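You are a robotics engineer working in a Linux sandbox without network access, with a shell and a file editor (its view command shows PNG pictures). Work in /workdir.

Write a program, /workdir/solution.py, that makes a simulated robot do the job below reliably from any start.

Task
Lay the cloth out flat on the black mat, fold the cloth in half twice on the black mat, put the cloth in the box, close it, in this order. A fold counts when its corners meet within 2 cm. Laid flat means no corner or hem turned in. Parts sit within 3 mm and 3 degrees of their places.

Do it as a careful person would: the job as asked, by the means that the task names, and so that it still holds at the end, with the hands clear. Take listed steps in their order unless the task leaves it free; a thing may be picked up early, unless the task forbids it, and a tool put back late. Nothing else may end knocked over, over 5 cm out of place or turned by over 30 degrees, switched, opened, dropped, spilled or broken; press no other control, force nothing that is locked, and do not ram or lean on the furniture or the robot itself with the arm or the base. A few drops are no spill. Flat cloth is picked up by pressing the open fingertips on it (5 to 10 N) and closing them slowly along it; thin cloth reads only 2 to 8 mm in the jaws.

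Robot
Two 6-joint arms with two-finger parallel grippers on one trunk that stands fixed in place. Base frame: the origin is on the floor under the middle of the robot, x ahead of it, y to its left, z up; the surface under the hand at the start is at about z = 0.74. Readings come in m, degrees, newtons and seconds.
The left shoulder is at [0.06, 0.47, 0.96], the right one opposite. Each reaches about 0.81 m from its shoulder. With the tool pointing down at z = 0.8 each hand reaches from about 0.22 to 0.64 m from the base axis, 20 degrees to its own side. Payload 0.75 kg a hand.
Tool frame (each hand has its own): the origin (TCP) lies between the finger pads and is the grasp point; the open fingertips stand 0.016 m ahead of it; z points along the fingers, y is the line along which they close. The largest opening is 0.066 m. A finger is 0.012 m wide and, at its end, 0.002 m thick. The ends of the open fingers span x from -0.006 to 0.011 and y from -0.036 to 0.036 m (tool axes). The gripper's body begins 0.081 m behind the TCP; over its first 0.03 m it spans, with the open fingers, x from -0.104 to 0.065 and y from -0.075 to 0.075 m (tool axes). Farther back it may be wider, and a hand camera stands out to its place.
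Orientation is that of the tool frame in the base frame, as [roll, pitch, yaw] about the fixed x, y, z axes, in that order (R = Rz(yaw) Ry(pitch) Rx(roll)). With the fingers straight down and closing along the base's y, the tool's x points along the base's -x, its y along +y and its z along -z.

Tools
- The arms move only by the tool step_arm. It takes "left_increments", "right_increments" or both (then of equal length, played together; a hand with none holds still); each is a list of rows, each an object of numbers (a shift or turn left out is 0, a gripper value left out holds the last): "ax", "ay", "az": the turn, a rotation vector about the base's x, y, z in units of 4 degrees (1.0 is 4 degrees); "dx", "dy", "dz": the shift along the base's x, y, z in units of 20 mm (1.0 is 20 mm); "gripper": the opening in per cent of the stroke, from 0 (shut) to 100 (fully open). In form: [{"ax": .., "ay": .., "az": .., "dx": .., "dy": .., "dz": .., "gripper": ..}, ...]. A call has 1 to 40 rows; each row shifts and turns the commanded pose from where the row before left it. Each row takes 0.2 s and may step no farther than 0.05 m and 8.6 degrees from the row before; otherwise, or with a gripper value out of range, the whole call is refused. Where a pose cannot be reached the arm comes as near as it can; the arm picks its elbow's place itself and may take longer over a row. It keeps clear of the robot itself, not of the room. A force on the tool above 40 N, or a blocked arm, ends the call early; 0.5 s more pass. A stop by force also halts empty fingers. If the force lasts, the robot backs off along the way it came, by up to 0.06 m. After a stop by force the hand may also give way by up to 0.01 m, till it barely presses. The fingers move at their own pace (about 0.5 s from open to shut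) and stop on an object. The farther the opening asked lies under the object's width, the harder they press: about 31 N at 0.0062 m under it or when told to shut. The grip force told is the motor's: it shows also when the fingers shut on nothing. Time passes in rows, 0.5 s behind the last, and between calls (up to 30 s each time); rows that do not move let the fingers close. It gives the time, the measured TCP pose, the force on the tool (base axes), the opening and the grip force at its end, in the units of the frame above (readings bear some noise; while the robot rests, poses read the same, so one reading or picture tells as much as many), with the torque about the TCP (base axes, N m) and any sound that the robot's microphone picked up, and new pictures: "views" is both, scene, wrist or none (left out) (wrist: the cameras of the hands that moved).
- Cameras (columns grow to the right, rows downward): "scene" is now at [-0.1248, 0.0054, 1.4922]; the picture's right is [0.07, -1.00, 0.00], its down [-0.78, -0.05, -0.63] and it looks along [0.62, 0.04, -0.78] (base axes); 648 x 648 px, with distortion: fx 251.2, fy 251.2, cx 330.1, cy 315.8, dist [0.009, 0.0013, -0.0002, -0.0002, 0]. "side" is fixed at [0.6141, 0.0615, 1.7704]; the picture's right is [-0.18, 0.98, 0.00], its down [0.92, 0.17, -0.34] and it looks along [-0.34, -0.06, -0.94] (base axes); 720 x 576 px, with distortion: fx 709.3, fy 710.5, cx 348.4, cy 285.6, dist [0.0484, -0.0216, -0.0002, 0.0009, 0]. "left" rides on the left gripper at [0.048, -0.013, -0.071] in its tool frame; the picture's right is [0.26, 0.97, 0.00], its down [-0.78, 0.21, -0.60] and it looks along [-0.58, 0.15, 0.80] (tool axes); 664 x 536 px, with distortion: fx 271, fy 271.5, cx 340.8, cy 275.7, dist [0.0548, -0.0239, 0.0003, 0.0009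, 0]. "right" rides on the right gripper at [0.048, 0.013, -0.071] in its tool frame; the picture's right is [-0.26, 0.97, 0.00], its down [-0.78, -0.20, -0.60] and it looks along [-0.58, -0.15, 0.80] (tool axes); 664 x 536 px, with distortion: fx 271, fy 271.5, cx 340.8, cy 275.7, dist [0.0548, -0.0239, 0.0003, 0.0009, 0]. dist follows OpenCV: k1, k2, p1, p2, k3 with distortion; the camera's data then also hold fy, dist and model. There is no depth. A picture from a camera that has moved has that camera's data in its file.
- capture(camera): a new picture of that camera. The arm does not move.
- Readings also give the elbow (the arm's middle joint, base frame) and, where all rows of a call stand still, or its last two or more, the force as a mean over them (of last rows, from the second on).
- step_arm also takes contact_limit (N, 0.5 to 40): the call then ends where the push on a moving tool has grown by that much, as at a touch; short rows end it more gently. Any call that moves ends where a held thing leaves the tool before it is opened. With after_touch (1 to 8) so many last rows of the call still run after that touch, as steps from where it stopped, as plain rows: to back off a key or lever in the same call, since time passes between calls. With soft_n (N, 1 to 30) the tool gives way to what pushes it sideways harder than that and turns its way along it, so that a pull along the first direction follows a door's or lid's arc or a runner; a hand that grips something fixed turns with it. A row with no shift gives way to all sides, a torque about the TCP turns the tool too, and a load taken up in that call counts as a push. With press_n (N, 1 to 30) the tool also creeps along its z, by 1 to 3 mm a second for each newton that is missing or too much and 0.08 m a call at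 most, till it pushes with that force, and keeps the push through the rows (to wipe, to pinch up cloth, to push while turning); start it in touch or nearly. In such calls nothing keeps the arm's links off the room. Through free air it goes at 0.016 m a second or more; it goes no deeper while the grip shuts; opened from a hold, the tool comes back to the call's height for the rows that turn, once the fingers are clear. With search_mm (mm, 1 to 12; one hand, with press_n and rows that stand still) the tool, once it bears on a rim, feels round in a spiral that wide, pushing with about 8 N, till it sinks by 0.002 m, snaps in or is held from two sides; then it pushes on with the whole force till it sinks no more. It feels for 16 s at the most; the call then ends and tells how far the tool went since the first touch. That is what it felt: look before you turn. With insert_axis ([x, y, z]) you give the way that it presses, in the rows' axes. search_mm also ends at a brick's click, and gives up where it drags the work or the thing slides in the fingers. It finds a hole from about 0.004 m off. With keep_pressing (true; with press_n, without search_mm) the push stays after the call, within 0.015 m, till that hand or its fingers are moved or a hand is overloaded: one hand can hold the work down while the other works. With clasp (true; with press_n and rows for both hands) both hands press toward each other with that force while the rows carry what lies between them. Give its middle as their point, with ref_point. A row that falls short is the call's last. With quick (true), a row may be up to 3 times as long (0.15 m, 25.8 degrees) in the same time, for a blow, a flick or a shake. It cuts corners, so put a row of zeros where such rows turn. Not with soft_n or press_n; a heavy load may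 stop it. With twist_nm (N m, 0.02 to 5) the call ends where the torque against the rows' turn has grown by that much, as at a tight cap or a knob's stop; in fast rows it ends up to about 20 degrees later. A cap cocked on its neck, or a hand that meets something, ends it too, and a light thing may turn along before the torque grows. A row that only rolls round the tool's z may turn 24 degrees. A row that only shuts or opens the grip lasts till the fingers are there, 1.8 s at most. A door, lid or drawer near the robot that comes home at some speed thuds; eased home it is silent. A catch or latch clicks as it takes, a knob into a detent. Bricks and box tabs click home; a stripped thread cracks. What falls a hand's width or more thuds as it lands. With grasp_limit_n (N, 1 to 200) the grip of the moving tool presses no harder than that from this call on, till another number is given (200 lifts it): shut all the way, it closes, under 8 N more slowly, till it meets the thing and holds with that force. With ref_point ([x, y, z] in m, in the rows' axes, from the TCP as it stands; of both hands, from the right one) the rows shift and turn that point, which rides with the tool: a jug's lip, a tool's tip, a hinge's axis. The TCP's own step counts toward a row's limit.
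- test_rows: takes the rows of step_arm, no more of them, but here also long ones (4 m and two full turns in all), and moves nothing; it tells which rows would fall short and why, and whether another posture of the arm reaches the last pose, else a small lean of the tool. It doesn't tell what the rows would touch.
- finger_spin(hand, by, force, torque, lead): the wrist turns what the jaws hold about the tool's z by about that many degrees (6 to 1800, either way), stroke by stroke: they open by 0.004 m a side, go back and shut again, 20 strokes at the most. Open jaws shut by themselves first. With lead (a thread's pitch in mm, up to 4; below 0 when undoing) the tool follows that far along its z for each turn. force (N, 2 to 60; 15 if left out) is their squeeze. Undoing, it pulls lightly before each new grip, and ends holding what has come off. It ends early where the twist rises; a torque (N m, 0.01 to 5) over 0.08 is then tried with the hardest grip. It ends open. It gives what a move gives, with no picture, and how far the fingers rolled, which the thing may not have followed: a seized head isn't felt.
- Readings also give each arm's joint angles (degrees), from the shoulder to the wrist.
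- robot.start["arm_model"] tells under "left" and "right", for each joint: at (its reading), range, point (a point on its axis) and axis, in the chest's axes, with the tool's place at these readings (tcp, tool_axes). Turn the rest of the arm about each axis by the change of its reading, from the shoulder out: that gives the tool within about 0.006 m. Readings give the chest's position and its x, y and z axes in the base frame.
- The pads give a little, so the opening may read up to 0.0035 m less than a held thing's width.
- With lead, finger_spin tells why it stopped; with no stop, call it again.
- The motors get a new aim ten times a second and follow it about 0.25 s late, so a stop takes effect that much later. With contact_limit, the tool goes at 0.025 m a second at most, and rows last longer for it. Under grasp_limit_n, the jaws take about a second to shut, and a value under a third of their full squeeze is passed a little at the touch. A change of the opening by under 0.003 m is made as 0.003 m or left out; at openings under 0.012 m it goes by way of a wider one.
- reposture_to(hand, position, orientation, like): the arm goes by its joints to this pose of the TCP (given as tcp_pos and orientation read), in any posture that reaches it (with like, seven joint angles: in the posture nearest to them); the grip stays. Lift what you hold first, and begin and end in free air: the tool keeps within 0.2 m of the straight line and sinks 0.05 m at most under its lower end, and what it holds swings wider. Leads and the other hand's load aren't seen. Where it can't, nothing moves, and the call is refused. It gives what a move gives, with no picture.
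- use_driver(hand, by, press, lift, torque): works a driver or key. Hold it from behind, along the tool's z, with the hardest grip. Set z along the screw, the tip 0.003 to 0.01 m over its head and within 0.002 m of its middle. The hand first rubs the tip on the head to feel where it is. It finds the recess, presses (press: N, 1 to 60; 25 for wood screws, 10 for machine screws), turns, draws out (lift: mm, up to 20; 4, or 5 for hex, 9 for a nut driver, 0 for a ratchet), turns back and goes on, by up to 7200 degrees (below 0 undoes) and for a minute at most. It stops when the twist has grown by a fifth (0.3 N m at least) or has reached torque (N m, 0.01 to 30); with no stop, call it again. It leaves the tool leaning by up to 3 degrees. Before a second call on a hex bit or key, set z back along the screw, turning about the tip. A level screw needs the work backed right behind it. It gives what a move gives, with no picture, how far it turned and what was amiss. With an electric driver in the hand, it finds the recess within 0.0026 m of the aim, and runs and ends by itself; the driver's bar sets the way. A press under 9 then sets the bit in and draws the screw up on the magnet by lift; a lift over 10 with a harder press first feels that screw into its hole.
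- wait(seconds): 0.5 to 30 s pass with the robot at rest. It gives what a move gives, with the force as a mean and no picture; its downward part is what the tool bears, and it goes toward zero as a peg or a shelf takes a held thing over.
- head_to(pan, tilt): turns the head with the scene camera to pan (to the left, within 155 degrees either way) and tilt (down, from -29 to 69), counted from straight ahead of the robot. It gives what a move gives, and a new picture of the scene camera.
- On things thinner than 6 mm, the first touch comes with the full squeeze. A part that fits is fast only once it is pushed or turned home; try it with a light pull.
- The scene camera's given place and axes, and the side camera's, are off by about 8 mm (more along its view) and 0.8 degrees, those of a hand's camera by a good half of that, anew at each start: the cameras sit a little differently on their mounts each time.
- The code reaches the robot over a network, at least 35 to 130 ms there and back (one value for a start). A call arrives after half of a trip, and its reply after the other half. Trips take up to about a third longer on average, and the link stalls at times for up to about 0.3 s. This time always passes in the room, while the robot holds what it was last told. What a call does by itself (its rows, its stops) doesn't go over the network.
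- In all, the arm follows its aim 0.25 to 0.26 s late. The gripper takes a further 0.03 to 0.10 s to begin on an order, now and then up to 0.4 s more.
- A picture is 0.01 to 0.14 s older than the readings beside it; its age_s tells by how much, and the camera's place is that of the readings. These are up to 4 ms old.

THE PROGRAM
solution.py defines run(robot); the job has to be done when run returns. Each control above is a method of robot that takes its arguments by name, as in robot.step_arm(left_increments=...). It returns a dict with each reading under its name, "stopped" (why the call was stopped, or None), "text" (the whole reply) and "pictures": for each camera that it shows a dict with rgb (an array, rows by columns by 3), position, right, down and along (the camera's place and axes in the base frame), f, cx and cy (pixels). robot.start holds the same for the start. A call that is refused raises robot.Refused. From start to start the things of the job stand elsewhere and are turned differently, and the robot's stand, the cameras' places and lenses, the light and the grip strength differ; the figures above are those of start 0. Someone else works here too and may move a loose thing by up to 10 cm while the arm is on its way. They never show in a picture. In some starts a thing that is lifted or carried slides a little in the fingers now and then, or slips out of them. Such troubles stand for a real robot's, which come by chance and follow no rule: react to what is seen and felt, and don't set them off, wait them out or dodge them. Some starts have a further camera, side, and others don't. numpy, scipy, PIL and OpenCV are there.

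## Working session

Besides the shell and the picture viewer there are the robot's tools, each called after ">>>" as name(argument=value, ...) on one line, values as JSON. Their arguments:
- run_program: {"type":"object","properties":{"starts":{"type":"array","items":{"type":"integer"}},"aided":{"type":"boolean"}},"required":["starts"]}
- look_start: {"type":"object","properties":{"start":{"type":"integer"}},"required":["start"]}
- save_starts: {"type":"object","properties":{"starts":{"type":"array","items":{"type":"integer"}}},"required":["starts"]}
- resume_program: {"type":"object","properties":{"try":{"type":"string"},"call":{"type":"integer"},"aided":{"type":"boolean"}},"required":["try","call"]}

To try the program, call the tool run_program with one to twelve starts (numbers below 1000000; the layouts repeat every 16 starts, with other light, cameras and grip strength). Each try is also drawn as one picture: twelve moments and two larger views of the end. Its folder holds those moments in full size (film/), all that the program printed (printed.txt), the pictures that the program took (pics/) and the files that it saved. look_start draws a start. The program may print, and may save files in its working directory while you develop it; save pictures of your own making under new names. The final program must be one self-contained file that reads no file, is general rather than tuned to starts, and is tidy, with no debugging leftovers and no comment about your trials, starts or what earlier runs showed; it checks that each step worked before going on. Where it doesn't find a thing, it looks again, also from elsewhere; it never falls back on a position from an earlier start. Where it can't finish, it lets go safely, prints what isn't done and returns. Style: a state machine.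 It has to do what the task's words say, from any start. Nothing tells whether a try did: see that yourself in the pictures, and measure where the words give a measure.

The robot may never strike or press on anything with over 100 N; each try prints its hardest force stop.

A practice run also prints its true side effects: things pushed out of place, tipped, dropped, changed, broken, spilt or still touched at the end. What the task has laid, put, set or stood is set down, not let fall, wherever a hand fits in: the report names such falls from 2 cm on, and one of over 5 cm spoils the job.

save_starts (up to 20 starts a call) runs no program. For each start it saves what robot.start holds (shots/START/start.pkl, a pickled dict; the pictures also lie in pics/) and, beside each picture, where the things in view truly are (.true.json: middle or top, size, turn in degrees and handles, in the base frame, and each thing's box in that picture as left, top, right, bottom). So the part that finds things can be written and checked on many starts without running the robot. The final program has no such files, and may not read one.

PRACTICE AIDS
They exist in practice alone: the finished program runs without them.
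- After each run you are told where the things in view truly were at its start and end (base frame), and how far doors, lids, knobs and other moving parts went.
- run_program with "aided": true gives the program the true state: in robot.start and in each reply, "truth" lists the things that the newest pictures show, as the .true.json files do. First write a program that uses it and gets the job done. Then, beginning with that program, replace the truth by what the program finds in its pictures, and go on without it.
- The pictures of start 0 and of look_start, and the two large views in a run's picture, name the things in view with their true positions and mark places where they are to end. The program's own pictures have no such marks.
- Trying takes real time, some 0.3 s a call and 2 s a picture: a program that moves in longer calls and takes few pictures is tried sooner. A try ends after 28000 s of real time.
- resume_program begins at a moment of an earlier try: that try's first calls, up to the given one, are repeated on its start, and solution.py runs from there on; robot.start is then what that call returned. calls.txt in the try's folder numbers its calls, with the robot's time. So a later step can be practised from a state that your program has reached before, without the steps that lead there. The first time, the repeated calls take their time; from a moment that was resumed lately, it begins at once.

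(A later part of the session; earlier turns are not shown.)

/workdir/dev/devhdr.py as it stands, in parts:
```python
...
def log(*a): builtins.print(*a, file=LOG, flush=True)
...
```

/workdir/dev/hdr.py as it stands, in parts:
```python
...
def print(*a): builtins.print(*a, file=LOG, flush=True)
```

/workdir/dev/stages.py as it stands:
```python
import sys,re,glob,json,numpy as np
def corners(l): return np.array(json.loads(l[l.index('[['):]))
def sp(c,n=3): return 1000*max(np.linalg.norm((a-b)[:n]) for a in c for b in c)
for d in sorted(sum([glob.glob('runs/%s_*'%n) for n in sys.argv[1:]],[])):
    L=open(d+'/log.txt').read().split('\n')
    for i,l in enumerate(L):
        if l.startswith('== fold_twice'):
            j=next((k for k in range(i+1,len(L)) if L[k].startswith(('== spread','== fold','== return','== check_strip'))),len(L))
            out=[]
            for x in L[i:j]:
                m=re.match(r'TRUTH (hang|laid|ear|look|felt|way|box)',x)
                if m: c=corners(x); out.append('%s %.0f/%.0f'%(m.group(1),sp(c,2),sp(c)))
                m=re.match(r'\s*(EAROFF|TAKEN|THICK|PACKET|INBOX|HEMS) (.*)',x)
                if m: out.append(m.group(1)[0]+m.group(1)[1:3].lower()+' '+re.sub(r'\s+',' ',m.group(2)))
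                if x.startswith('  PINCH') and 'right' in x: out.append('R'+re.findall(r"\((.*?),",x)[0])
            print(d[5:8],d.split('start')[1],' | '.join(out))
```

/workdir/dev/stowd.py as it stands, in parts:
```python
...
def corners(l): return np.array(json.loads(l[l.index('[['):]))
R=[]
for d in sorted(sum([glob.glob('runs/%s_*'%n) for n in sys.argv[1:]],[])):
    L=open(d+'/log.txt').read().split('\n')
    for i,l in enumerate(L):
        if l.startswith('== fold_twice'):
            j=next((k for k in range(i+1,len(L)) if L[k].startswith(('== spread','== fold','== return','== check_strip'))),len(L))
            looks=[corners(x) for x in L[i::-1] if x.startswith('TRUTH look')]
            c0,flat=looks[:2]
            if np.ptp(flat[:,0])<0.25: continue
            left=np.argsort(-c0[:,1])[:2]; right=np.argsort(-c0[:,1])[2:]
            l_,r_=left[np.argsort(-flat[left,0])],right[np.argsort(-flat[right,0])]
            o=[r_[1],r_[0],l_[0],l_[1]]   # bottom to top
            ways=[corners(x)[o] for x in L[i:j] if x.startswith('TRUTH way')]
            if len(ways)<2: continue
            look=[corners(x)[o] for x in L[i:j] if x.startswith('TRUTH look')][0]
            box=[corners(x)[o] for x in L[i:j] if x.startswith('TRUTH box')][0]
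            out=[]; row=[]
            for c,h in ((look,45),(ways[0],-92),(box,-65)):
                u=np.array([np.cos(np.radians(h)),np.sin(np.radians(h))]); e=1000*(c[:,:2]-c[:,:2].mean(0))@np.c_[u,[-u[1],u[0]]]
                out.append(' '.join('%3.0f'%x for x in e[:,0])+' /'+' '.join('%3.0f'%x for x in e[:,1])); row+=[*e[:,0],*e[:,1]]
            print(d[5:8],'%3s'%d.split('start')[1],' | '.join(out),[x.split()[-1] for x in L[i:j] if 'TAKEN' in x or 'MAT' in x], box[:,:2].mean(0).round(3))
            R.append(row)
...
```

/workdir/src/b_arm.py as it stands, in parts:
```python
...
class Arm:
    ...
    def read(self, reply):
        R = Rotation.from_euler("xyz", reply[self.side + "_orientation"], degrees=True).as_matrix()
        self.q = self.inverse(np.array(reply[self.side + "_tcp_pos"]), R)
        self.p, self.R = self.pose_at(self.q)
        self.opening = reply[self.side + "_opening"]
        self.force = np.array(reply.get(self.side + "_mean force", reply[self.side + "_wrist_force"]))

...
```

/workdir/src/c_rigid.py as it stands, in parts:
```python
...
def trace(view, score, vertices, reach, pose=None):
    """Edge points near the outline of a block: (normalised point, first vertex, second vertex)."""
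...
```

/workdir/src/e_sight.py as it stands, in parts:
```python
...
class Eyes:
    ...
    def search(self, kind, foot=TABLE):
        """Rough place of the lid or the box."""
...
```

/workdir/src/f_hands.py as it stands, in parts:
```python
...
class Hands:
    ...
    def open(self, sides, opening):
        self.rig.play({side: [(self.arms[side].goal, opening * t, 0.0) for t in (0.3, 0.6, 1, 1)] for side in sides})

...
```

>>> run_program(starts=[116,117,118,119,120,121,122,123,124,125,126,127], aided=true)

```text
start 116: the program ran to its end; ended at 816 s after 500 calls; force stops 0; side effects: none; picture: runs/097_start116/film.png
truly, at the start (base frame, m): cloth middle [0.455, -0.025, 0.768], its own corners [[0.396, 0.062, 0.741], [0.44, -0.027, 0.741], [0.417, -0.122, 0.741], [0.533, 0.056, 0.75]], 18% lying open; black mat top [0.483, 0.03, 0.74], turned -90.0 degrees; box top [0.463, 0.39, 0.744], turned -78.0 degrees; cloth box middle [0.463, 0.39, 0.77], turned -78.0 degrees; box lid middle [0.455, -0.331, 0.759], turned 24.0 degrees
truly, at the end (base frame, m): cloth middle [0.458, 0.393, 0.749], its own corners [[0.466, 0.288, 0.755], [0.48, 0.294, 0.753], [0.459, 0.304, 0.775], [0.46, 0.295, 0.765]], 25% lying open; black mat top [0.483, 0.03, 0.74], turned -90.0 degrees; box top [0.431, 0.386, 0.744], turned -54.0 degrees; cloth box middle [0.431, 0.386, 0.77], turned -54.0 degrees; box lid middle [0.368, -0.467, 0.759], turned 0.0 degrees; swabs carton middle [0.723, 0.483, 0.845], turned -92.0 degrees
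  590 s  unevenness: 1.62, good
  630 s  first fold, mm: 5.7, good
  755 s  second fold, mm: 20.6, good
  755 s  layers short of the corner: 0, good
  816 s  fold in the box, mm: 5.52, good

start 117: the program ran to its end; ended at 490 s after 316 calls; force stops 0; side effects: none; picture: runs/097_start117/film.png
truly, at the start (base frame, m): cloth middle [0.526, 0.017, 0.761], its own corners [[0.444, 0.099, 0.741], [0.504, -0.003, 0.741], [0.536, -0.06, 0.77], [0.565, 0.101, 0.741]], 25% lying open; black mat top [0.533, 0.03, 0.74], turned -90.0 degrees; box top [0.509, 0.263, 0.744], turned 47.0 degrees; cloth box middle [0.509, 0.263, 0.77], turned 47.0 degrees; box lid middle [0.595, -0.219, 0.759], turned -91.0 degrees; head body middle [0.447, -1.04, 0.776], turned -90.0 degrees
truly, at the end (base frame, m): cloth middle [0.384, -0.046, 0.743], its own corners [[0.309, 0.094, 0.749], [0.305, -0.184, 0.743], [0.302, -0.188, 0.741], [0.308, 0.092, 0.747]], 48% lying open; black mat top [0.533, 0.03, 0.74], turned -90.0 degrees; box top [0.417, 0.396, 0.744], turned 46.0 degrees; cloth box middle [0.417, 0.396, 0.77], turned 46.0 degrees; box lid middle [0.358, -0.465, 0.759], turned -90.0 degrees
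  365 s  unevenness: 0.584, good
  411 s  first fold, mm: 1, good
  490 s  second fold, mm: inf, to be done again

start 118: the program ran to its end; ended at 660 s after 434 calls; force stops 0; side effects: none; picture: runs/097_start118/film.png
truly, at the start (base frame, m): cloth middle [0.406, -0.037, 0.765], its own corners [[0.328, 0.036, 0.741], [0.4, -0.056, 0.741], [0.419, -0.142, 0.741], [0.401, 0.059, 0.749]], 19% lying open; black mat top [0.533, -0.02, 0.74], turned -90.0 degrees; box top [0.395, 0.281, 0.744], turned 45.0 degrees; cloth box middle [0.395, 0.281, 0.77], turned 45.0 degrees; box lid middle [0.475, -0.324, 0.759], turned -82.0 degrees
truly, at the end (base frame, m): cloth middle [0.439, 0.408, 0.749], its own corners [[0.444, 0.304, 0.759], [0.456, 0.315, 0.761], [0.457, 0.301, 0.745], [0.446, 0.302, 0.749]], 26% lying open; black mat top [0.533, -0.02, 0.74], turned -90.0 degrees; box top [0.426, 0.387, 0.744], turned 46.0 degrees; cloth box middle [0.426, 0.387, 0.77], turned 46.0 degrees; box lid middle [0.356, -0.474, 0.759], turned -91.0 degrees; swabs carton middle [0.773, 0.433, 0.845], turned -92.0 degrees
  323 s  unevenness: 1.73, to be done again
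  423 s  unevenness: 0.56, good
  464 s  first fold, mm: 7.82, good
  580 s  second fold, mm: 6.42, good
  580 s  layers short of the corner: 0, good
  660 s  fold in the box, mm: 17.3, good

start 119: the program ran to its end; ended at 566 s after 352 calls; force stops 0; side effects: none; picture: runs/097_start119/film.png
truly, at the start (base frame, m): cloth middle [0.44, -0.002, 0.765], its own corners [[0.339, 0.046, 0.741], [0.424, -0.017, 0.741], [0.452, -0.08, 0.758], [0.436, 0.087, 0.741]], 22% lying open; black mat top [0.483, -0.02, 0.74], turned -90.0 degrees; box top [0.452, 0.231, 0.744], turned 157.0 degrees; cloth box middle [0.452, 0.231, 0.77], turned 157.0 degrees; box lid middle [0.443, -0.403, 0.759], turned -180.0 degrees
truly, at the end (base frame, m): cloth middle [0.44, 0.421, 0.752], its own corners [[0.472, 0.326, 0.745], [0.463, 0.32, 0.745], [0.458, 0.321, 0.76], [0.446, 0.324, 0.752]], 25% lying open; black mat top [0.483, -0.02, 0.74], turned -90.0 degrees; box top [0.42, 0.392, 0.744], turned 143.0 degrees; cloth box middle [0.42, 0.392, 0.77], turned 143.0 degrees; box lid middle [0.354, -0.471, 0.759], turned -180.0 degrees; swabs carton middle [0.723, 0.433, 0.845], turned -92.0 degrees
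  319 s  unevenness: 1.4, good
  370 s  first fold, mm: 4.43, good
  504 s  second fold, mm: 11.8, good
  504 s  layers short of the corner: 0, good
  566 s  fold in the box, mm: 3.68, good

start 120: the program ran to its end; ended at 544 s after 357 calls; force stops 0; side effects: none; picture: runs/097_start120/film.png
truly, at the start (base frame, m): cloth middle [0.515, 0.004, 0.765], its own corners [[0.417, 0.065, 0.741], [0.496, -0.016, 0.741], [0.524, -0.073, 0.741], [0.528, 0.066, 0.741]], 20% lying open; black mat top [0.533, -0.02, 0.74], turned -90.0 degrees; box top [0.467, 0.376, 0.744], turned -169.0 degrees; cloth box middle [0.467, 0.376, 0.77], turned -169.0 degrees; box lid middle [0.484, -0.312, 0.759], turned 31.0 degrees
truly, at the end (base frame, m): cloth middle [0.462, 0.412, 0.752], its own corners [[0.459, 0.313, 0.761], [0.5, 0.324, 0.759], [0.476, 0.305, 0.756], [0.46, 0.311, 0.746]], 26% lying open; black mat top [0.533, -0.02, 0.74], turned -90.0 degrees; box top [0.434, 0.391, 0.744], turned -143.0 degrees; cloth box middle [0.434, 0.391, 0.77], turned -143.0 degrees; box lid middle [0.363, -0.47, 0.759], turned 0.0 degrees; swabs carton middle [0.773, 0.433, 0.845], turned -92.0 degrees
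  316 s  unevenness: 1.06, good
  361 s  first fold, mm: 2.61, good
  482 s  second fold, mm: 20.2, good
  482 s  layers short of the corner: 0, good
  544 s  fold in the box, mm: 89.5, to be done again

start 121: the program ran to its end; ended at 691 s after 433 calls; force stops 0; side effects: none; picture: runs/097_start121/film.png
truly, at the start (base frame, m): cloth middle [0.506, -0.022, 0.766], its own corners [[0.406, 0.018, 0.741], [0.491, -0.04, 0.741], [0.524, -0.122, 0.742], [0.525, 0.037, 0.741]], 20% lying open; black mat top [0.583, -0.02, 0.74], turned -90.0 degrees; box top [0.535, 0.232, 0.744], turned -21.0 degrees; cloth box middle [0.535, 0.232, 0.77], turned -21.0 degrees; box lid middle [0.549, -0.302, 0.759], turned 18.0 degrees
truly, at the end (base frame, m): cloth middle [0.399, -0.031, 0.749], its own corners [[0.506, -0.084, 0.741], [0.456, 0.065, 0.741], [0.441, 0.099, 0.742], [0.476, -0.06, 0.744]], 35% lying open; black mat top [0.583, -0.02, 0.74], turned -90.0 degrees; box top [0.422, 0.401, 0.744], turned -38.0 degrees; cloth box middle [0.422, 0.401, 0.77], turned -38.0 degrees; box lid middle [0.362, -0.465, 0.759], turned 0.0 degrees
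  498 s  unevenness: 1.43, good
  550 s  first fold, mm: 3.5, good
  690 s  second fold, mm: inf, to be done again

start 122: the program ran to its end; ended at 607 s after 374 calls; force stops 0; side effects: none; picture: runs/097_start122/film.png
truly, at the start (base frame, m): cloth middle [0.473, 0.01, 0.764], its own corners [[0.381, 0.072, 0.741], [0.45, 0.002, 0.741], [0.474, -0.088, 0.741], [0.546, 0.041, 0.741]], 19% lying open; black mat top [0.583, 0.03, 0.74], turned -90.0 degrees; box top [0.569, 0.252, 0.744], turned 179.0 degrees; cloth box middle [0.569, 0.252, 0.77], turned 179.0 degrees; box lid middle [0.537, -0.27, 0.759], turned 130.0 degrees; head body middle [0.497, -1.04, 0.776], turned -90.0 degrees
truly, at the end (base frame, m): cloth middle [0.437, 0.41, 0.748], its own corners [[0.442, 0.311, 0.754], [0.445, 0.317, 0.756], [0.459, 0.299, 0.745], [0.45, 0.299, 0.745]], 28% lying open; black mat top [0.583, 0.03, 0.74], turned -90.0 degrees; box top [0.428, 0.387, 0.744], turned 142.0 degrees; cloth box middle [0.428, 0.387, 0.77], turned 142.0 degrees; box lid middle [0.352, -0.472, 0.759], turned 90.0 degrees
  367 s  unevenness: 0.794, good
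  412 s  first fold, mm: 3.84, good
  543 s  second fold, mm: 10.4, good
  543 s  layers short of the corner: 0, good
  607 s  fold in the box, mm: 38.6, to be done again

start 123: the program ran to its end; ended at 617 s after 405 calls; force stops 0; side effects: none; picture: runs/097_start123/film.png
truly, at the start (base frame, m): cloth middle [0.476, -0.015, 0.764], its own corners [[0.372, 0.032, 0.741], [0.456, -0.036, 0.741], [0.482, -0.082, 0.741], [0.505, 0.093, 0.741]], 23% lying open; black mat top [0.483, -0.02, 0.74], turned -90.0 degrees; box top [0.379, 0.293, 0.744], turned 126.0 degrees; cloth box middle [0.379, 0.293, 0.77], turned 126.0 degrees; box lid middle [0.376, -0.417, 0.759], turned 22.0 degrees; swabs carton middle [0.723, 0.433, 0.845], turned -92.0 degrees
truly, at the end (base frame, m): cloth middle [0.442, 0.408, 0.749], its own corners [[0.449, 0.31, 0.76], [0.465, 0.31, 0.751], [0.457, 0.304, 0.749], [0.445, 0.305, 0.761]], 26% lying open; black mat top [0.483, -0.02, 0.74], turned -90.0 degrees; box top [0.42, 0.389, 0.744], turned 129.0 degrees; cloth box middle [0.42, 0.389, 0.77], turned 129.0 degrees; box lid middle [0.355, -0.47, 0.759], turned -1.0 degrees; swabs carton middle [0.723, 0.433, 0.845], turned -92.0 degrees
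  394 s  unevenness: 0.691, good
  439 s  first fold, mm: 6.25, good
  557 s  second fold, mm: 9.62, good
  557 s  layers short of the corner: 0, good
  617 s  fold in the box, mm: 4, good

start 124: the program ran to its end; ended at 883 s after 536 calls; force stops 0; side effects: none; picture: runs/097_start124/film.png
truly, at the start (base frame, m): cloth middle [0.523, 0.007, 0.763], its own corners [[0.438, 0.077, 0.741], [0.51, -0.01, 0.741], [0.509, -0.085, 0.743], [0.551, 0.115, 0.746]], 19% lying open; black mat top [0.583, -0.02, 0.74], turned -90.0 degrees; box top [0.458, 0.263, 0.744], turned 119.0 degrees; cloth box middle [0.458, 0.263, 0.77], turned 119.0 degrees; box lid middle [0.53, -0.327, 0.759], turned 142.0 degrees
truly, at the end (base frame, m): cloth middle [0.427, 0.418, 0.754], its own corners [[0.43, 0.314, 0.748], [0.421, 0.316, 0.754], [0.433, 0.316, 0.754], [0.448, 0.328, 0.754]], 24% lying open; black mat top [0.583, -0.02, 0.74], turned -90.0 degrees; box top [0.421, 0.392, 0.744], turned 127.0 degrees; cloth box middle [0.421, 0.392, 0.77], turned 127.0 degrees; box lid middle [0.357, -0.47, 0.759], turned 180.0 degrees
  492 s  unevenness: 1.77, to be done again
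  611 s  unevenness: 1.34, good
  655 s  first fold, mm: 2.94, good
  771 s  second fold, mm: 17.8, good
  771 s  layers short of the corner: 0, good
  883 s  fold in the box, mm: 13.3, good

start 125: the program ran to its end; ended at 545 s after 354 calls; force stops 0; side effects: none; picture: runs/097_start125/film.png
truly, at the start (base frame, m): cloth middle [0.499, -0.037, 0.764], its own corners [[0.409, 0.034, 0.741], [0.478, -0.05, 0.741], [0.505, -0.149, 0.741], [0.538, 0.042, 0.741]], 21% lying open; black mat top [0.533, -0.02, 0.74], turned -90.0 degrees; box top [0.517, 0.269, 0.744], turned -167.0 degrees; cloth box middle [0.517, 0.269, 0.77], turned -167.0 degrees; box lid middle [0.633, -0.274, 0.759], turned 101.0 degrees
truly, at the end (base frame, m): cloth middle [0.432, 0.389, 0.756], its own corners [[0.411, 0.287, 0.757], [0.412, 0.306, 0.764], [0.424, 0.297, 0.764], [0.404, 0.299, 0.752]], 24% lying open; black mat top [0.533, -0.02, 0.74], turned -90.0 degrees; box top [0.414, 0.389, 0.744], turned -143.0 degrees; cloth box middle [0.414, 0.389, 0.77], turned -143.0 degrees; box lid middle [0.361, -0.463, 0.759], turned 90.0 degrees; swabs carton middle [0.773, 0.433, 0.845], turned -92.0 degrees
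  323 s  unevenness: 1.4, good
  366 s  first fold, mm: 8.09, good
  482 s  second fold, mm: 9.13, good
  482 s  layers short of the corner: 0, good
  545 s  fold in the box, mm: 19, good

start 126: the program ran to its end; ended at 582 s after 360 calls; force stops 0; side effects: none; picture: runs/097_start126/film.png
truly, at the start (base frame, m): cloth middle [0.495, -0.039, 0.762], its own corners [[0.399, 0.024, 0.741], [0.472, -0.065, 0.741], [0.528, -0.14, 0.775], [0.517, 0.042, 0.741]], 28% lying open; black mat top [0.483, -0.02, 0.74], turned -90.0 degrees; box top [0.548, 0.22, 0.744], turned -100.0 degrees; cloth box middle [0.548, 0.22, 0.77], turned -100.0 degrees; box lid middle [0.342, -0.361, 0.759], turned -68.0 degrees
truly, at the end (base frame, m): cloth middle [0.438, 0.414, 0.754], its own corners [[0.464, 0.311, 0.754], [0.463, 0.314, 0.76], [0.471, 0.322, 0.758], [0.472, 0.32, 0.752]], 22% lying open; black mat top [0.483, -0.02, 0.74], turned -90.0 degrees; box top [0.421, 0.392, 0.744], turned -129.0 degrees; cloth box middle [0.421, 0.392, 0.77], turned -129.0 degrees; box lid middle [0.359, -0.468, 0.759], turned -90.0 degrees; swabs carton middle [0.723, 0.433, 0.845], turned -92.0 degrees
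  346 s  unevenness: 0.903, good
  392 s  first fold, mm: 4.83, good
  520 s  second fold, mm: 10.6, good
  520 s  layers short of the corner: 0, good
  582 s  fold in the box, mm: 21.3, good

start 127: the program ran to its end; ended at 654 s after 409 calls; force stops 0; side effects: none; picture: runs/097_start127/film.png
truly, at the start (base frame, m): cloth middle [0.48, -0.113, 0.761], its own corners [[0.397, -0.029, 0.741], [0.457, -0.128, 0.741], [0.476, -0.209, 0.741], [0.56, -0.027, 0.741]], 29% lying open; black mat top [0.533, -0.02, 0.74], turned -90.0 degrees; box top [0.533, 0.288, 0.744], turned -71.0 degrees; cloth box middle [0.533, 0.288, 0.77], turned -71.0 degrees; box lid middle [0.378, -0.357, 0.759], turned -40.0 degrees
truly, at the end (base frame, m): cloth middle [0.449, 0.408, 0.753], its own corners [[0.459, 0.312, 0.749], [0.46, 0.315, 0.751], [0.49, 0.308, 0.756], [0.478, 0.31, 0.745]], 25% lying open; black mat top [0.533, -0.02, 0.74], turned -90.0 degrees; box top [0.427, 0.391, 0.744], turned -53.0 degrees; cloth box middle [0.427, 0.391, 0.77], turned -53.0 degrees; box lid middle [0.356, -0.471, 0.759], turned 0.0 degrees; swabs carton middle [0.773, 0.433, 0.845], turned -92.0 degrees
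  420 s  unevenness: 0.572, good
  458 s  first fold, mm: 1.09, good
  589 s  second fold, mm: 7.74, good
  589 s  layers short of the corner: 0, good
  639 s  Trouble at 'stow': an arm fell short of its way
  654 s  fold in the box, mm: 70.3, to be done again
```

```bash
cd /workdir; grep -H VARIANT runs/097*/log.txt | sed 's/runs.097_start//; s/.log.txt:VARIANT//' | tr '\n' ';'; echo; python3 dev/stages.py 097; python3 dev/hems.py 097; python3 dev/laid.py 097; sed -i 's/(box,-65)/(box,-90)/' dev/stowd.py; python3 dev/stowd.py 097; python3 dev/arch.py back 097; cp view/m.png view/a.png; python3 dev/arch.py shed 097; cp view/m.png view/b.png;  python3 dev/arch.py crest 097; python3 -c "
import cv2,numpy as np
cv2.imwrite('view/m.png',np.vstack([cv2.imread('view/%s.png'%k) for k in 'abm']))"
```

```text
116 7 1;117 11 1;118 4 0;119 0 0;120 2 0;121 3 1;122 10 0;123 9 1;124 6 0;125 8 0;126 5 1;127 1 1;
097 116 Hem 0.0064 | R0.002 | hang 34/34 | laid 13/29 | ear 14/30 | look 14/30 | Pac 21 | Ear [-1. 31.] | Tak 0.0027 | way 11/18 | way 23/30 | box 23/32 | Inb 6
097 117 Hem 0.0 | look 282/282 | Pac inf
097 118 Hem 0.005 | R0.0042 | hang 37/37 | laid 7/19 | ear 8/18 | look 8/18 | Pac 6 | Ear [ 4. 15.] | Tak 0.0006 | Tak 0.0028 | way 16/19 | way 18/21 | box 16/21 | Inb 17
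097 119 Hem 0.0048 | R0.0078 | hang 33/33 | laid 12/17 | ear 12/17 | look 12/17 | Pac 12 | Ear [-2. 21.] | Tak 0.0034 | way 19/21 | way 26/27 | box 26/27 | Inb 4
097 120 Hem 0.004 | R0.0021 | hang 29/31 | laid 27/28 | ear 27/27 | look 27/27 | Pac 20 | Ear [-1. 21.] | Tak 0.0038 | way 19/19 | way 43/45 | box 42/44 | Inb 89
097 121 Hem 0.0066 | R0.002 | hang 169/176 | laid 192/192 | ear 194/194 | look 194/194 | Pac inf
097 122 Hem 0.0043 | R0.002 | hang 22/22 | laid 14/14 | ear 13/14 | look 13/14 | Pac 10 | Ear [-9. 29.] | Tak 0.0047 | way 24/24 | way 22/25 | box 23/25 | Inb 39
097 123 Hem 0.0046 | R0.0021 | hang 21/22 | laid 10/14 | ear 9/14 | look 9/14 | Pac 10 | Ear [-3. 20.] | Tak 0.0036 | way 14/18 | way 19/22 | box 21/23 | Inb 4
097 124 Hem 0.0046 | R0.0017 | hang 28/28 | laid 21/21 | ear 18/18 | look 17/17 | Pac 18 | Ear [-7. 15.] | Tak 0.0 | Tak 0.0 | way 37/37 | way 30/30 | box 30/30 | Inb 13
097 125 Hem 0.0063 | R0.0018 | hang 23/24 | laid 16/16 | ear 16/16 | look 16/16 | Pac 9 | Ear [-0. 16.] | Tak 0.0028 | way 26/26 | way 20/24 | box 20/23 | Inb 19
097 126 Hem 0.0069 | R0.0023 | hang 33/33 | laid 11/15 | ear 11/14 | look 11/13 | Pac 11 | Ear [ 3. 10.] | Tak 0.0026 | way 12/13 | way 13/14 | box 13/14 | Inb 21
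097 127 Hem 0.0072 | R0.0015 | hang 33/33 | laid 17/17 | ear 17/17 | look 17/17 | Pac 8 | Ear [-9. 20.] | Tak 0.003 | way 16/16 | way 31/32 | box 31/32 | Inb 70
097 116 L0.20 S24 first L  21  26 R  17  17 dx   7   5 C10.1 H64 held L  21  23 R  17  14 dx   3   5 hz  35  39  29  38 y -10 -10  -6  -7 => 13
097 117 L0.27 S22 first L  18  19 R  20  19 dx   3  -5 C9.2 H0.0 held L  17  18 R  15  19 dx   4  -5
097 118 L0.09 S22 first L  19  23 R  18  21 dx   4   6 C5.4 H5 held L  19  21 R  18  16 dx   2   2 hz  33  39  33  34 y  -5  -7  -7  -5 => 7
097 119 L0.17 S24 first L  20  22 R  12  17 dx  -3   3 C10.1 H48 held L  24  24 R  11  15 dx   3   4 hz  37  33  34  33 y  -9   4   0  -2 => 12
097 120 L0.03 S27 first L  14  26 R  23  39 dx  -1   0 C6.5 H4 held L  14  24 R  26  44 dx  -1  -4 hz  33  42  29  53 y  -1   0   5  11 => 27
097 121 L0.76 S24 first L  12  13 R  23  25 dx   0   1 C8.5 H66 held L  15  13 R  23  34 dx   9 -14 hz  36   1   1  52 y -18 -150 -126  14 => 192
097 122 L0.47 S27 first L  19  24 R  16  21 dx   4   0 C10.9 H43 held L  20  16 R  14  19 dx   0  -4 hz  29  36  32  33 y   0  -6  -6  -1 => 14
097 123 L0.33 S21 first L  17  19 R  19  22 dx   0   5 C8.6 H46 held L  21  19 R  19  13 dx   1   9 hz  30  36  32  33 y -18 -10  -6 -14 => 10
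097 124 L-0.11 S23 first L  17  19 R  19  20 dx   7   3 C10.7 H46 held L  18  17 R  19  13 dx   3   4 hz  27  40  26  30 y   2  -9 -16 -13 => 21
097 125 L-0.08 S24 first L  26  29 R  15  20 dx  11   4 C8.9 H63 held L  27  29 R  15  11 dx  11   3 hz  25  42  24  35 y  -7 -11  -5   1 => 16
097 126 L0.24 S26 first L  20  21 R  14  17 dx   4  -8 C10.3 H69 held L  22  21 R   9  17 dx   2  -9 hz  33  42  32  27 y  -4 -10 -14  -3 => 11
097 127 L0.10 S19 first L  17  22 R  18  17 dx   0  -1 C10.7 H72 held L  17  14 R  15  17 dx   2  -1 hz  34  42  36  37 y  -8 -12  -8 -18 => 17
097 116 strip  -3   5   0   9 | gath  21  23  17  14 | hz  35  39  29  38 | X   1  -5   6  -2 | Y  -1  -6   3   6 | Z  18  28   7   1 => 14
097 118 strip  -2  -1  -6  -2 | gath  19  21  18  16 | hz  33  39  33  34 | X   2  -1   1  -2 | Y   0  -2  -3   4 | Z  12  18   1   1 => 8
097 119 strip -21  -2  -7  -1 | gath  24  24  11  15 | hz  37  33  34  33 | X  -2   3   4  -4 | Y  -8   2   1   4 | Z  10  16   1   1 => 12
097 120 strip  -8  -1   0   5 | gath  14  24  26  44 | hz  33  42  29  53 | X   8  -0   8 -15 | Y  -4  -5  -0  10 | Z   4  17   3   9 => 27
097 121 strip -24  -3  -6   6 | gath  15  13  23  34 | hz  36   1   1  52 | X -14  36   6 -29 | Y  60 -89 -65  94 | Z   1   1   4   2 => 194
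097 122 strip  -2  -7  -1  -8 | gath  20  16  14  19 | hz  29  36  32  33 | X   5  -0   1  -5 | Y  -0  -1  -5   7 | Z   8  10   1   1 => 13
097 123 strip  -3   0  -4   0 | gath  21  19  19  13 | hz  30  36  32  33 | X   4  -1   0  -3 | Y  -5   2   1   1 | Z  16  18   8   6 => 9
097 124 strip  -5  -6  -4   4 | gath  18  17  19  13 | hz  27  40  26  30 | X   1  -6   4   0 | Y   8   5 -10  -3 | Z   8   8   7   2 => 17
097 125 strip   0 -11  -1  -4 | gath  27  29  15  11 | hz  25  42  24  35 | X   5  -5   5  -6 | Y  -1  -5  -3   9 | Z   3   6   2   1 => 16
097 126 strip  -2  -2   2  -5 | gath  22  21   9  17 | hz  33  42  32  27 | X   4  -5  -4   4 | Y   2  -4   2  -0 | Z  15  12   5   8 => 11
097 127 strip  -4  -3  12   1 | gath  17  14  15  17 | hz  34  42  36  37 | X   3  -3  -4   3 | Y   1   2   6  -9 | Z   5   7   5   1 => 17
median [ 4. -2.  2. -3. -1. -1.  0.  4.] mean [ 3. -2.  2. -3. -1. -1. -1.  3.] sd [3. 3. 4. 5. 4. 4. 4. 5.]
097 116   2   6  -0  -8 /  5  -2  -2  -1 |  -4   1   1   3 /  1  -5  -3   6 |   1   7   0  -9 / 14  -0  -6  -7 ['6', '0.0027'] [0.466 0.295]
097 118   2  -1   2  -2 /  4  -3  -1  -1 |   7   2  -2  -7 /  2  -4  -7   8 |   5   4   2 -10 /  6  -5  -7   5 ['6', '0.0006', '0.0028'] [0.451 0.306]
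097 119  -0   4   4  -7 /  6  -2  -0  -4 |   5   4   2 -10 /  7  -0  -2  -5 |  -3   3   2  -1 / 12   3  -2 -14 ['6', '0.0034'] [0.46  0.323]
097 120  -4   5   2  -4 / 18  -6  -8  -4 | -13   4   5   4 / -2   6  -4   1 | -11   8   2   0 / 26   2 -14 -15 ['6', '0.0038'] [0.474 0.313]
097 122   1  -3   3  -1 /  8  -4  -4  -1 |   6   5  -4  -7 / 12  -4  -9   0 |   8   8  -5 -11 / 10   1  -7  -4 ['0', '0.0047'] [0.449 0.306]
097 123  -1   1  -1   1 /  3   1  -6   2 |   3   3  -4  -3 /  6   2  -7  -1 |  -3   3   2  -3 / 11   3  -9  -5 ['6', '0.0036'] [0.454 0.307]
097 124  -2  -4   6  -1 / -2 -10   4   7 |   5   4   4 -12 / -7 -13   1  20 |   5   3   3 -10 / -3 -12  -0  15 ['6', '0.0', '0.0'] [0.433 0.318]
097 125   2   2   3  -7 / 10  -6  -4  -0 |  -3   5   4  -7 / 16  -5  -9  -1 |   0  -2  10  -9 / 11  -9  -2  -1 ['12', '0.0028'] [0.413 0.297]
097 126  -1   3   4  -6 /  4  -3  -2   1 |  -0   2   2  -4 /  4  -5  -3   4 |  -3   6   3  -5 /  4  -4  -5   3 ['12', '0.0026'] [0.468 0.317]
097 127   2  -4   3  -1 /  7  -9  -2   3 |  -2   3   2  -3 /  7  -9  -3   4 |   3   1  -1  -4 / 18   6 -13 -12 ['6', '0.003'] [0.472 0.311]
[[ 1.  1.  3. -3.  6. -4. -2. -0.]
 [ 1.  3.  2. -5.  5. -4. -4.  2.]
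 [ 1.  3.  2. -7. 11.  0. -6. -5.]]
[ 3.  3. -2. -3.  0.  0. -2.  2.] [ 1.  1.  0. -1.  5.  2. -1. -5.]
```

View /workdir/view/m.png

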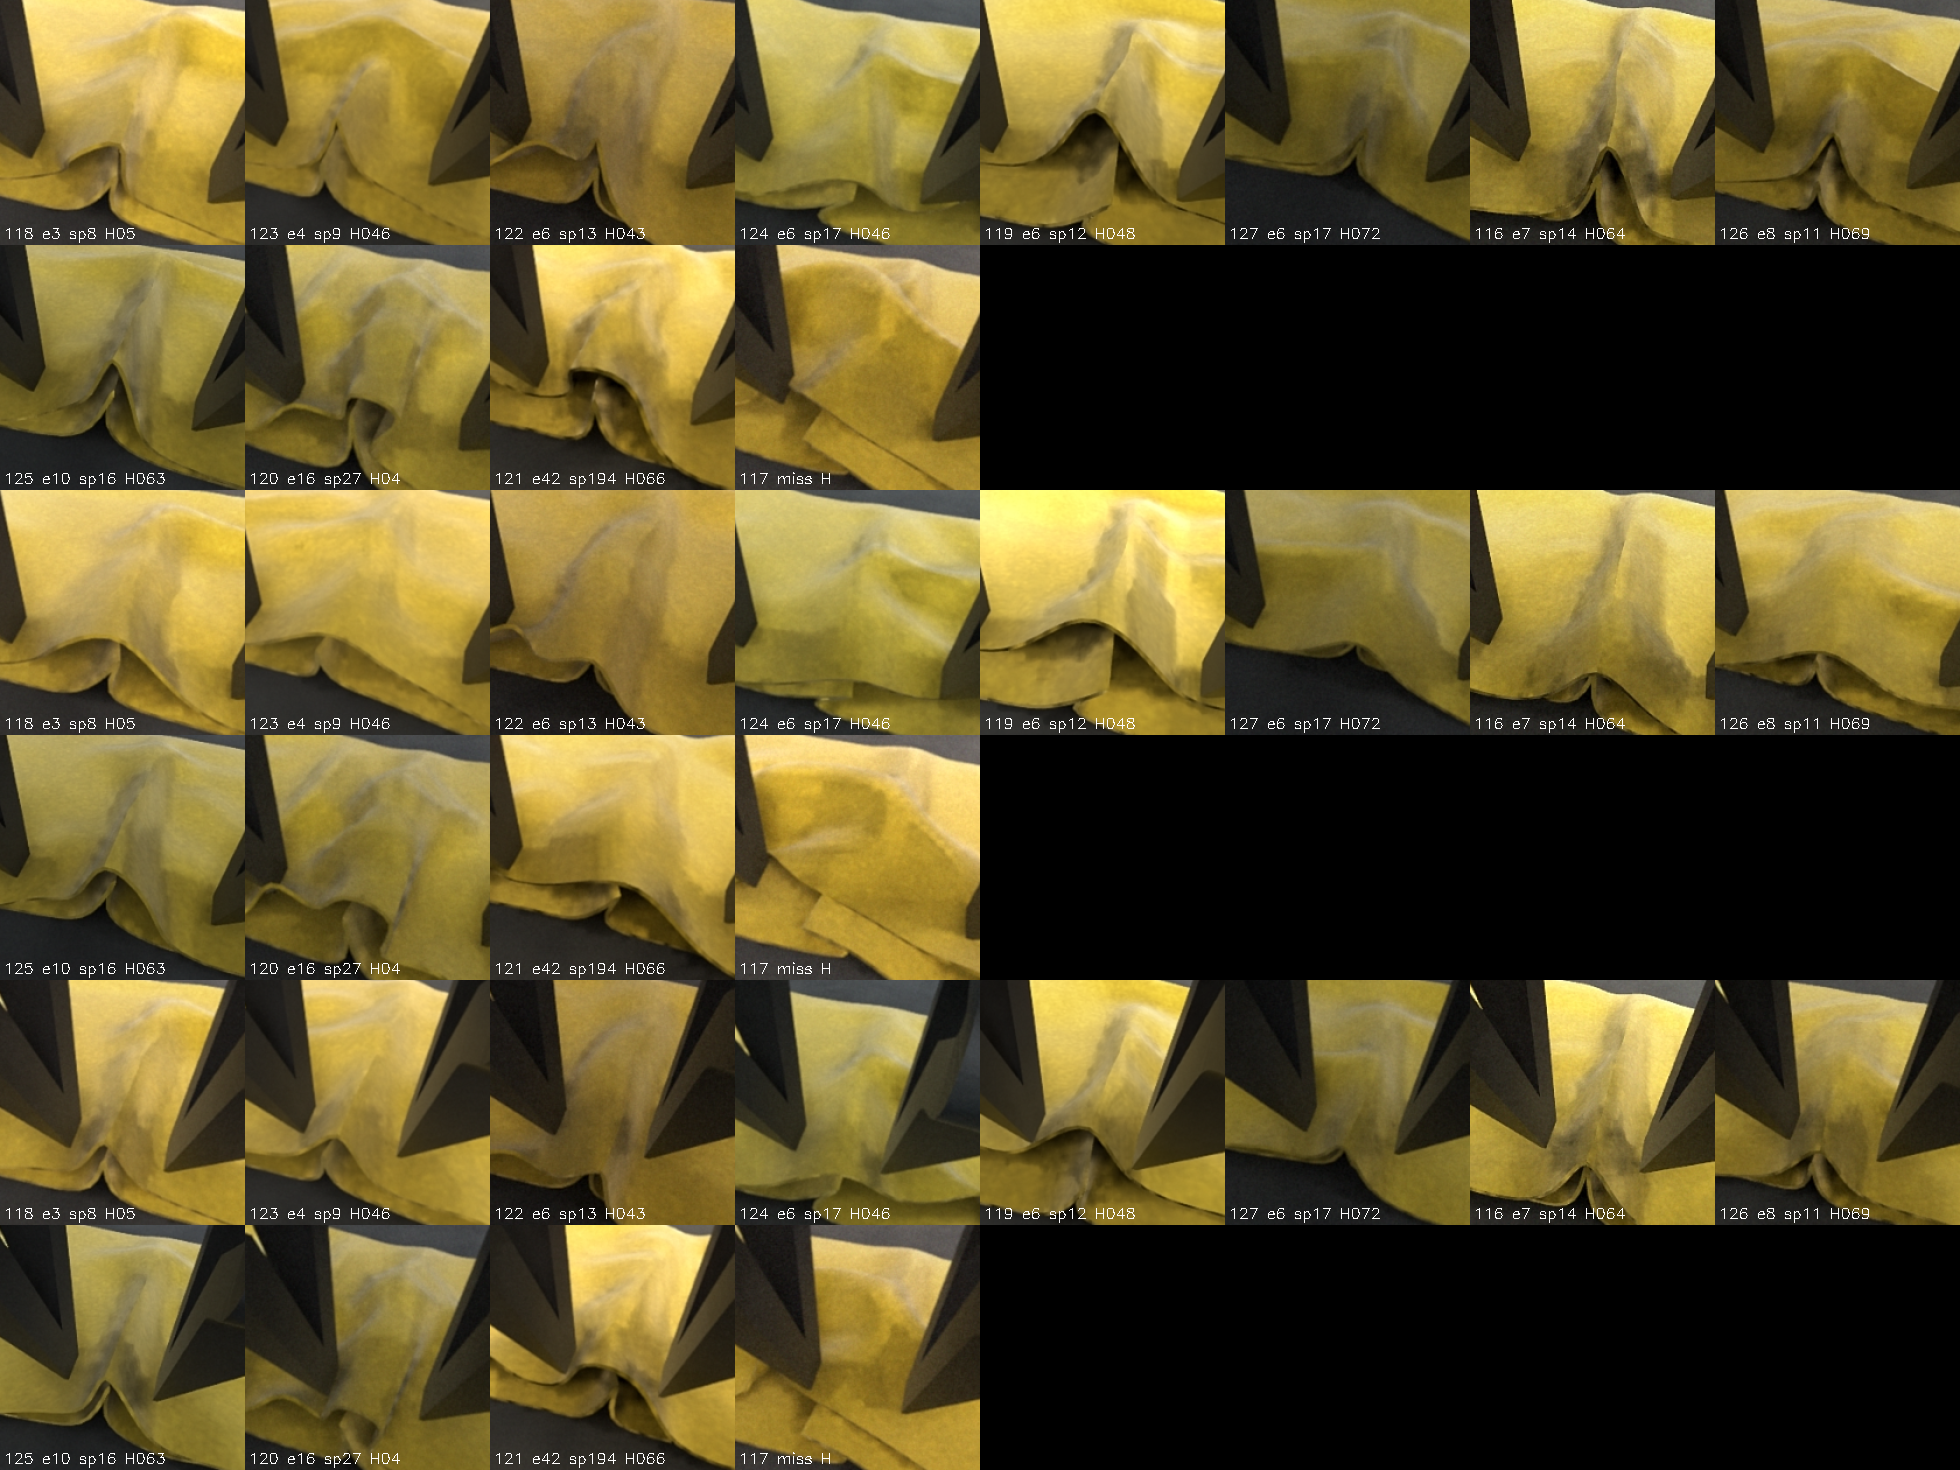

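```bash
cd /workdir; cat > dev/way.py <<'P'
import sys,re,glob,json,numpy as np
np.set_printoptions(precision=3,suppress=True,linewidth=200)
def corners(l): return np.array(json.loads(l[l.index('[['):]))
def tip(T,t):
    x=min((l for l in T if ' l [' in l),key=lambda l:abs(float(l.split()[0])-t+0.3)); return np.array(x.split(' l [')[1].split(']')[0].split(),float)
for d in sorted(sum([glob.glob('runs/%s_*'%n) for n in sys.argv[1:]],[])):
    L=open(d+'/log.txt').read().split('\n'); T=open(d+'/trace.txt').read().split('\n')
    for i,l in enumerate(L):
        if l.startswith('== stow'):
            j=next((k for k in range(i+1,len(L)) if L[k].startswith(('== spread','== fold','== return','== check_strip','TIME'))),len(L))
            ways=[x for x in L[i:j] if x.startswith('TRUTH way')]
            if len(ways)<2: continue
            look=corners(next(x for x in L[i::-1] if x.startswith('TRUTH look'))).mean(0)[:2]
            box=np.array(re.search(r'WATCH box \[([^\]]*)\]',next(x for x in L[i:] if x.startswith('WATCH box'))).group(1).split(),float) if any(x.startswith('WATCH box') for x in L[i:]) else None
            t=[float(re.search(r't=(\d+)',x).group(1)) for x in ways]
            out=[]
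            for x,tt in zip(ways,t):
                c=corners(x).mean(0)[:2]; p=tip(T,tt); e=p[:2]-c
                out.append('tail %s tip %s hd %.0f'%(c,p,np.degrees(np.arctan2(e[1],e[0]))))
            print(d[5:8],d.split('start')[1],look,*out,box,sep=' | ')
P
python3 dev/way.py 096 097; grep -B8 -A3 "Trouble" runs/097_start127/log.txt | cut -c1-220; grep "stow" runs/097_start127/trace.txt | tail -8 | cut -c1-330; python3 - <<'P'
import glob,cv2,numpy as np
ims=[]
for d in sorted(glob.glob('/workdir/runs/097_*')):
    T=open(d+'/shots.txt').read().split('\n'); k=[i for i,t in enumerate(T) if t=='box']
    if k:
        im=cv2.resize(cv2.imread(d+'/shot%02d.png'%(k[0]+1)),(380,380),interpolation=cv2.INTER_AREA); cv2.putText(im,d[-3:],(3,372),0,0.7,(255,255,255),2); ims.append(im)
cv2.imwrite('/workdir/view/m.png',np.vstack([np.hstack(ims[:5]),np.hstack(ims[5:10])]))
P
```

```text
096 | 106 | [0.449 0.069] | tail [0.409 0.095] tip [0.452 0.228 0.84 ] hd 72 | tail [0.451 0.315] tip [0.36  0.45  0.766] hd 124 | None
096 | 107 | [0.463 0.067] | tail [0.402 0.099] tip [0.438 0.23  0.839] hd 75 | tail [0.443 0.316] tip [0.376 0.463 0.765] hd 115 | [ 0.408  0.387 61.782]
096 | 109 | [0.453 0.06 ] | tail [0.383 0.11 ] tip [0.459 0.219 0.841] hd 55 | tail [0.427 0.311] tip [0.358 0.451 0.763] hd 116 | None
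096 | 111 | [0.46  0.061] | tail [0.393 0.094] tip [0.458 0.214 0.84 ] hd 62 | tail [0.451 0.308] tip [0.363 0.451 0.765] hd 121 | None
096 | 112 | [0.462 0.076] | tail [0.407 0.11 ] tip [0.455 0.23  0.84 ] hd 68 | tail [0.432 0.311] tip [0.356 0.455 0.765] hd 118 | None
096 | 115 | [0.459 0.073] | tail [0.409 0.086] tip [0.455 0.226 0.841] hd 72 | tail [0.442 0.299] tip [0.355 0.45  0.767] hd 120 | None
097 | 116 | [0.463 0.059] | tail [0.41  0.039] tip [0.419 0.21  0.839] hd 87 | tail [0.466 0.295] tip [0.429 0.469 0.766] hd 102 | None
097 | 118 | [0.459 0.066] | tail [0.393 0.089] tip [0.429 0.229 0.843] hd 76 | tail [0.451 0.305] tip [0.412 0.471 0.765] hd 103 | None
097 | 119 | [0.455 0.059] | tail [0.407 0.095] tip [0.438 0.219 0.839] hd 76 | tail [0.461 0.323] tip [0.404 0.471 0.766] hd 111 | None
097 | 120 | [0.466 0.073] | tail [0.434 0.074] tip [0.423 0.221 0.837] hd 94 | tail [0.474 0.313] tip [0.43  0.475 0.766] hd 105 | None
097 | 122 | [0.461 0.059] | tail [0.409 0.063] tip [0.439 0.22  0.839] hd 79 | tail [0.449 0.306] tip [0.409 0.473 0.766] hd 103 | None
097 | 123 | [0.46  0.066] | tail [0.394 0.083] tip [0.42  0.218 0.839] hd 79 | tail [0.452 0.311] tip [0.42  0.47  0.765] hd 101 | None
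097 | 124 | [0.46  0.062] | tail [0.401 0.076] tip [0.416 0.222 0.835] hd 84 | tail [0.433 0.319] tip [0.43  0.473 0.771] hd 91 | None
097 | 125 | [0.463 0.067] | tail [0.409 0.064] tip [0.418 0.217 0.846] hd 87 | tail [0.412 0.297] tip [0.424 0.47  0.764] hd 86 | None
097 | 126 | [0.464 0.072] | tail [0.416 0.074] tip [0.436 0.223 0.84 ] hd 83 | tail [0.468 0.317] tip [0.406 0.472 0.766] hd 112 | None
097 | 127 | [0.462 0.065] | tail [0.448 0.083] tip [0.421 0.225 0.839] hd 101 | tail [0.472 0.311] tip [0.427 0.474 0.766] hd 105 | None
  HEIGHT box 0.5
  EAROFF [-9. 20.]
  MAT 0.2 6
  TAKEN 0.003
TRUTH way 0.003 t=627 open 0.15 top 0.856 sides [6, 9, 4, 16] max 16 [[0.445, 0.081, 0.742], [0.452, 0.086, 0.745], [0.455, 0.085, 0.742], [0.439, 0.081, 0.742]]
TRUTH way 0.003 t=634 open 0.22 top 0.789 sides [20, 4, 31, 17] max 32 [[0.459, 0.312, 0.749], [0.46, 0.315, 0.751], [0.49, 0.308, 0.757], [0.478, 0.309, 0.745]]
  OUT 26 [ 0.41  0.18 -0.9 ]
   STOP t=639 row 2 (row 2: joint 6 at its end (1 is at the shoulder); short by 0.006 m and 0.0 degrees)
SAY Trouble at 'stow': an arm fell short of its way
   STOP t=642 row 1 (row 1: joint 6 at its end (1 is at the shoulder); short by 0.012 m and 0.0 degrees)
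== check_stowed 1 t=648
TRUTH box t=654 open 0.25 top 0.786 sides [20, 4, 31, 16] max 32 [[0.459, 0.312, 0.749], [0.46, 0.315, 0.751], [0.49, 0.308, 0.756], [0.478, 0.31, 0.745]]
620.0 3 follow<keep_going<take_apex<stow<stow l [ 0.314 -0.054  0.761] o0.0030 f[-2.  2. -4.] 
627.1 32 follow<keep_going<carry<stow<stow l [0.421 0.225 0.839] o0.0030 f[-4.  3.  0.] 
633.6 26 follow<keep_going<carry<stow<stow l [0.427 0.474 0.766] o0.0030 f[-4.  1.  2.] 
636.2 4 open<stow<stow l [0.428 0.474 0.766] o0.0258 f[ 1. -0.  0.] 
637.8 5 follow<keep_going<carry<stow<stow l [0.418 0.469 0.793] o0.0258 f[ 5.  1. -3.] 
638.9 6 follow<keep_going<lift_off<stow<stow l [0.416 0.469 0.817] o0.0258 f[ 0.  1. -4.] row 2 (row 2: joint 6 at its end (1 is at the shoulder); short by 0.006 m and 0.0 degrees)
650.4 8 swing<views_from<contents<check_stowed l [0.427 0.384 1.098] o0.0399 f[-6.  2. -4.] 
653.6 13 swing<views_from<contents<check_stowed l [0.436 0.392 1.098] o0.0399 f[-4.  1. -2.] 
```

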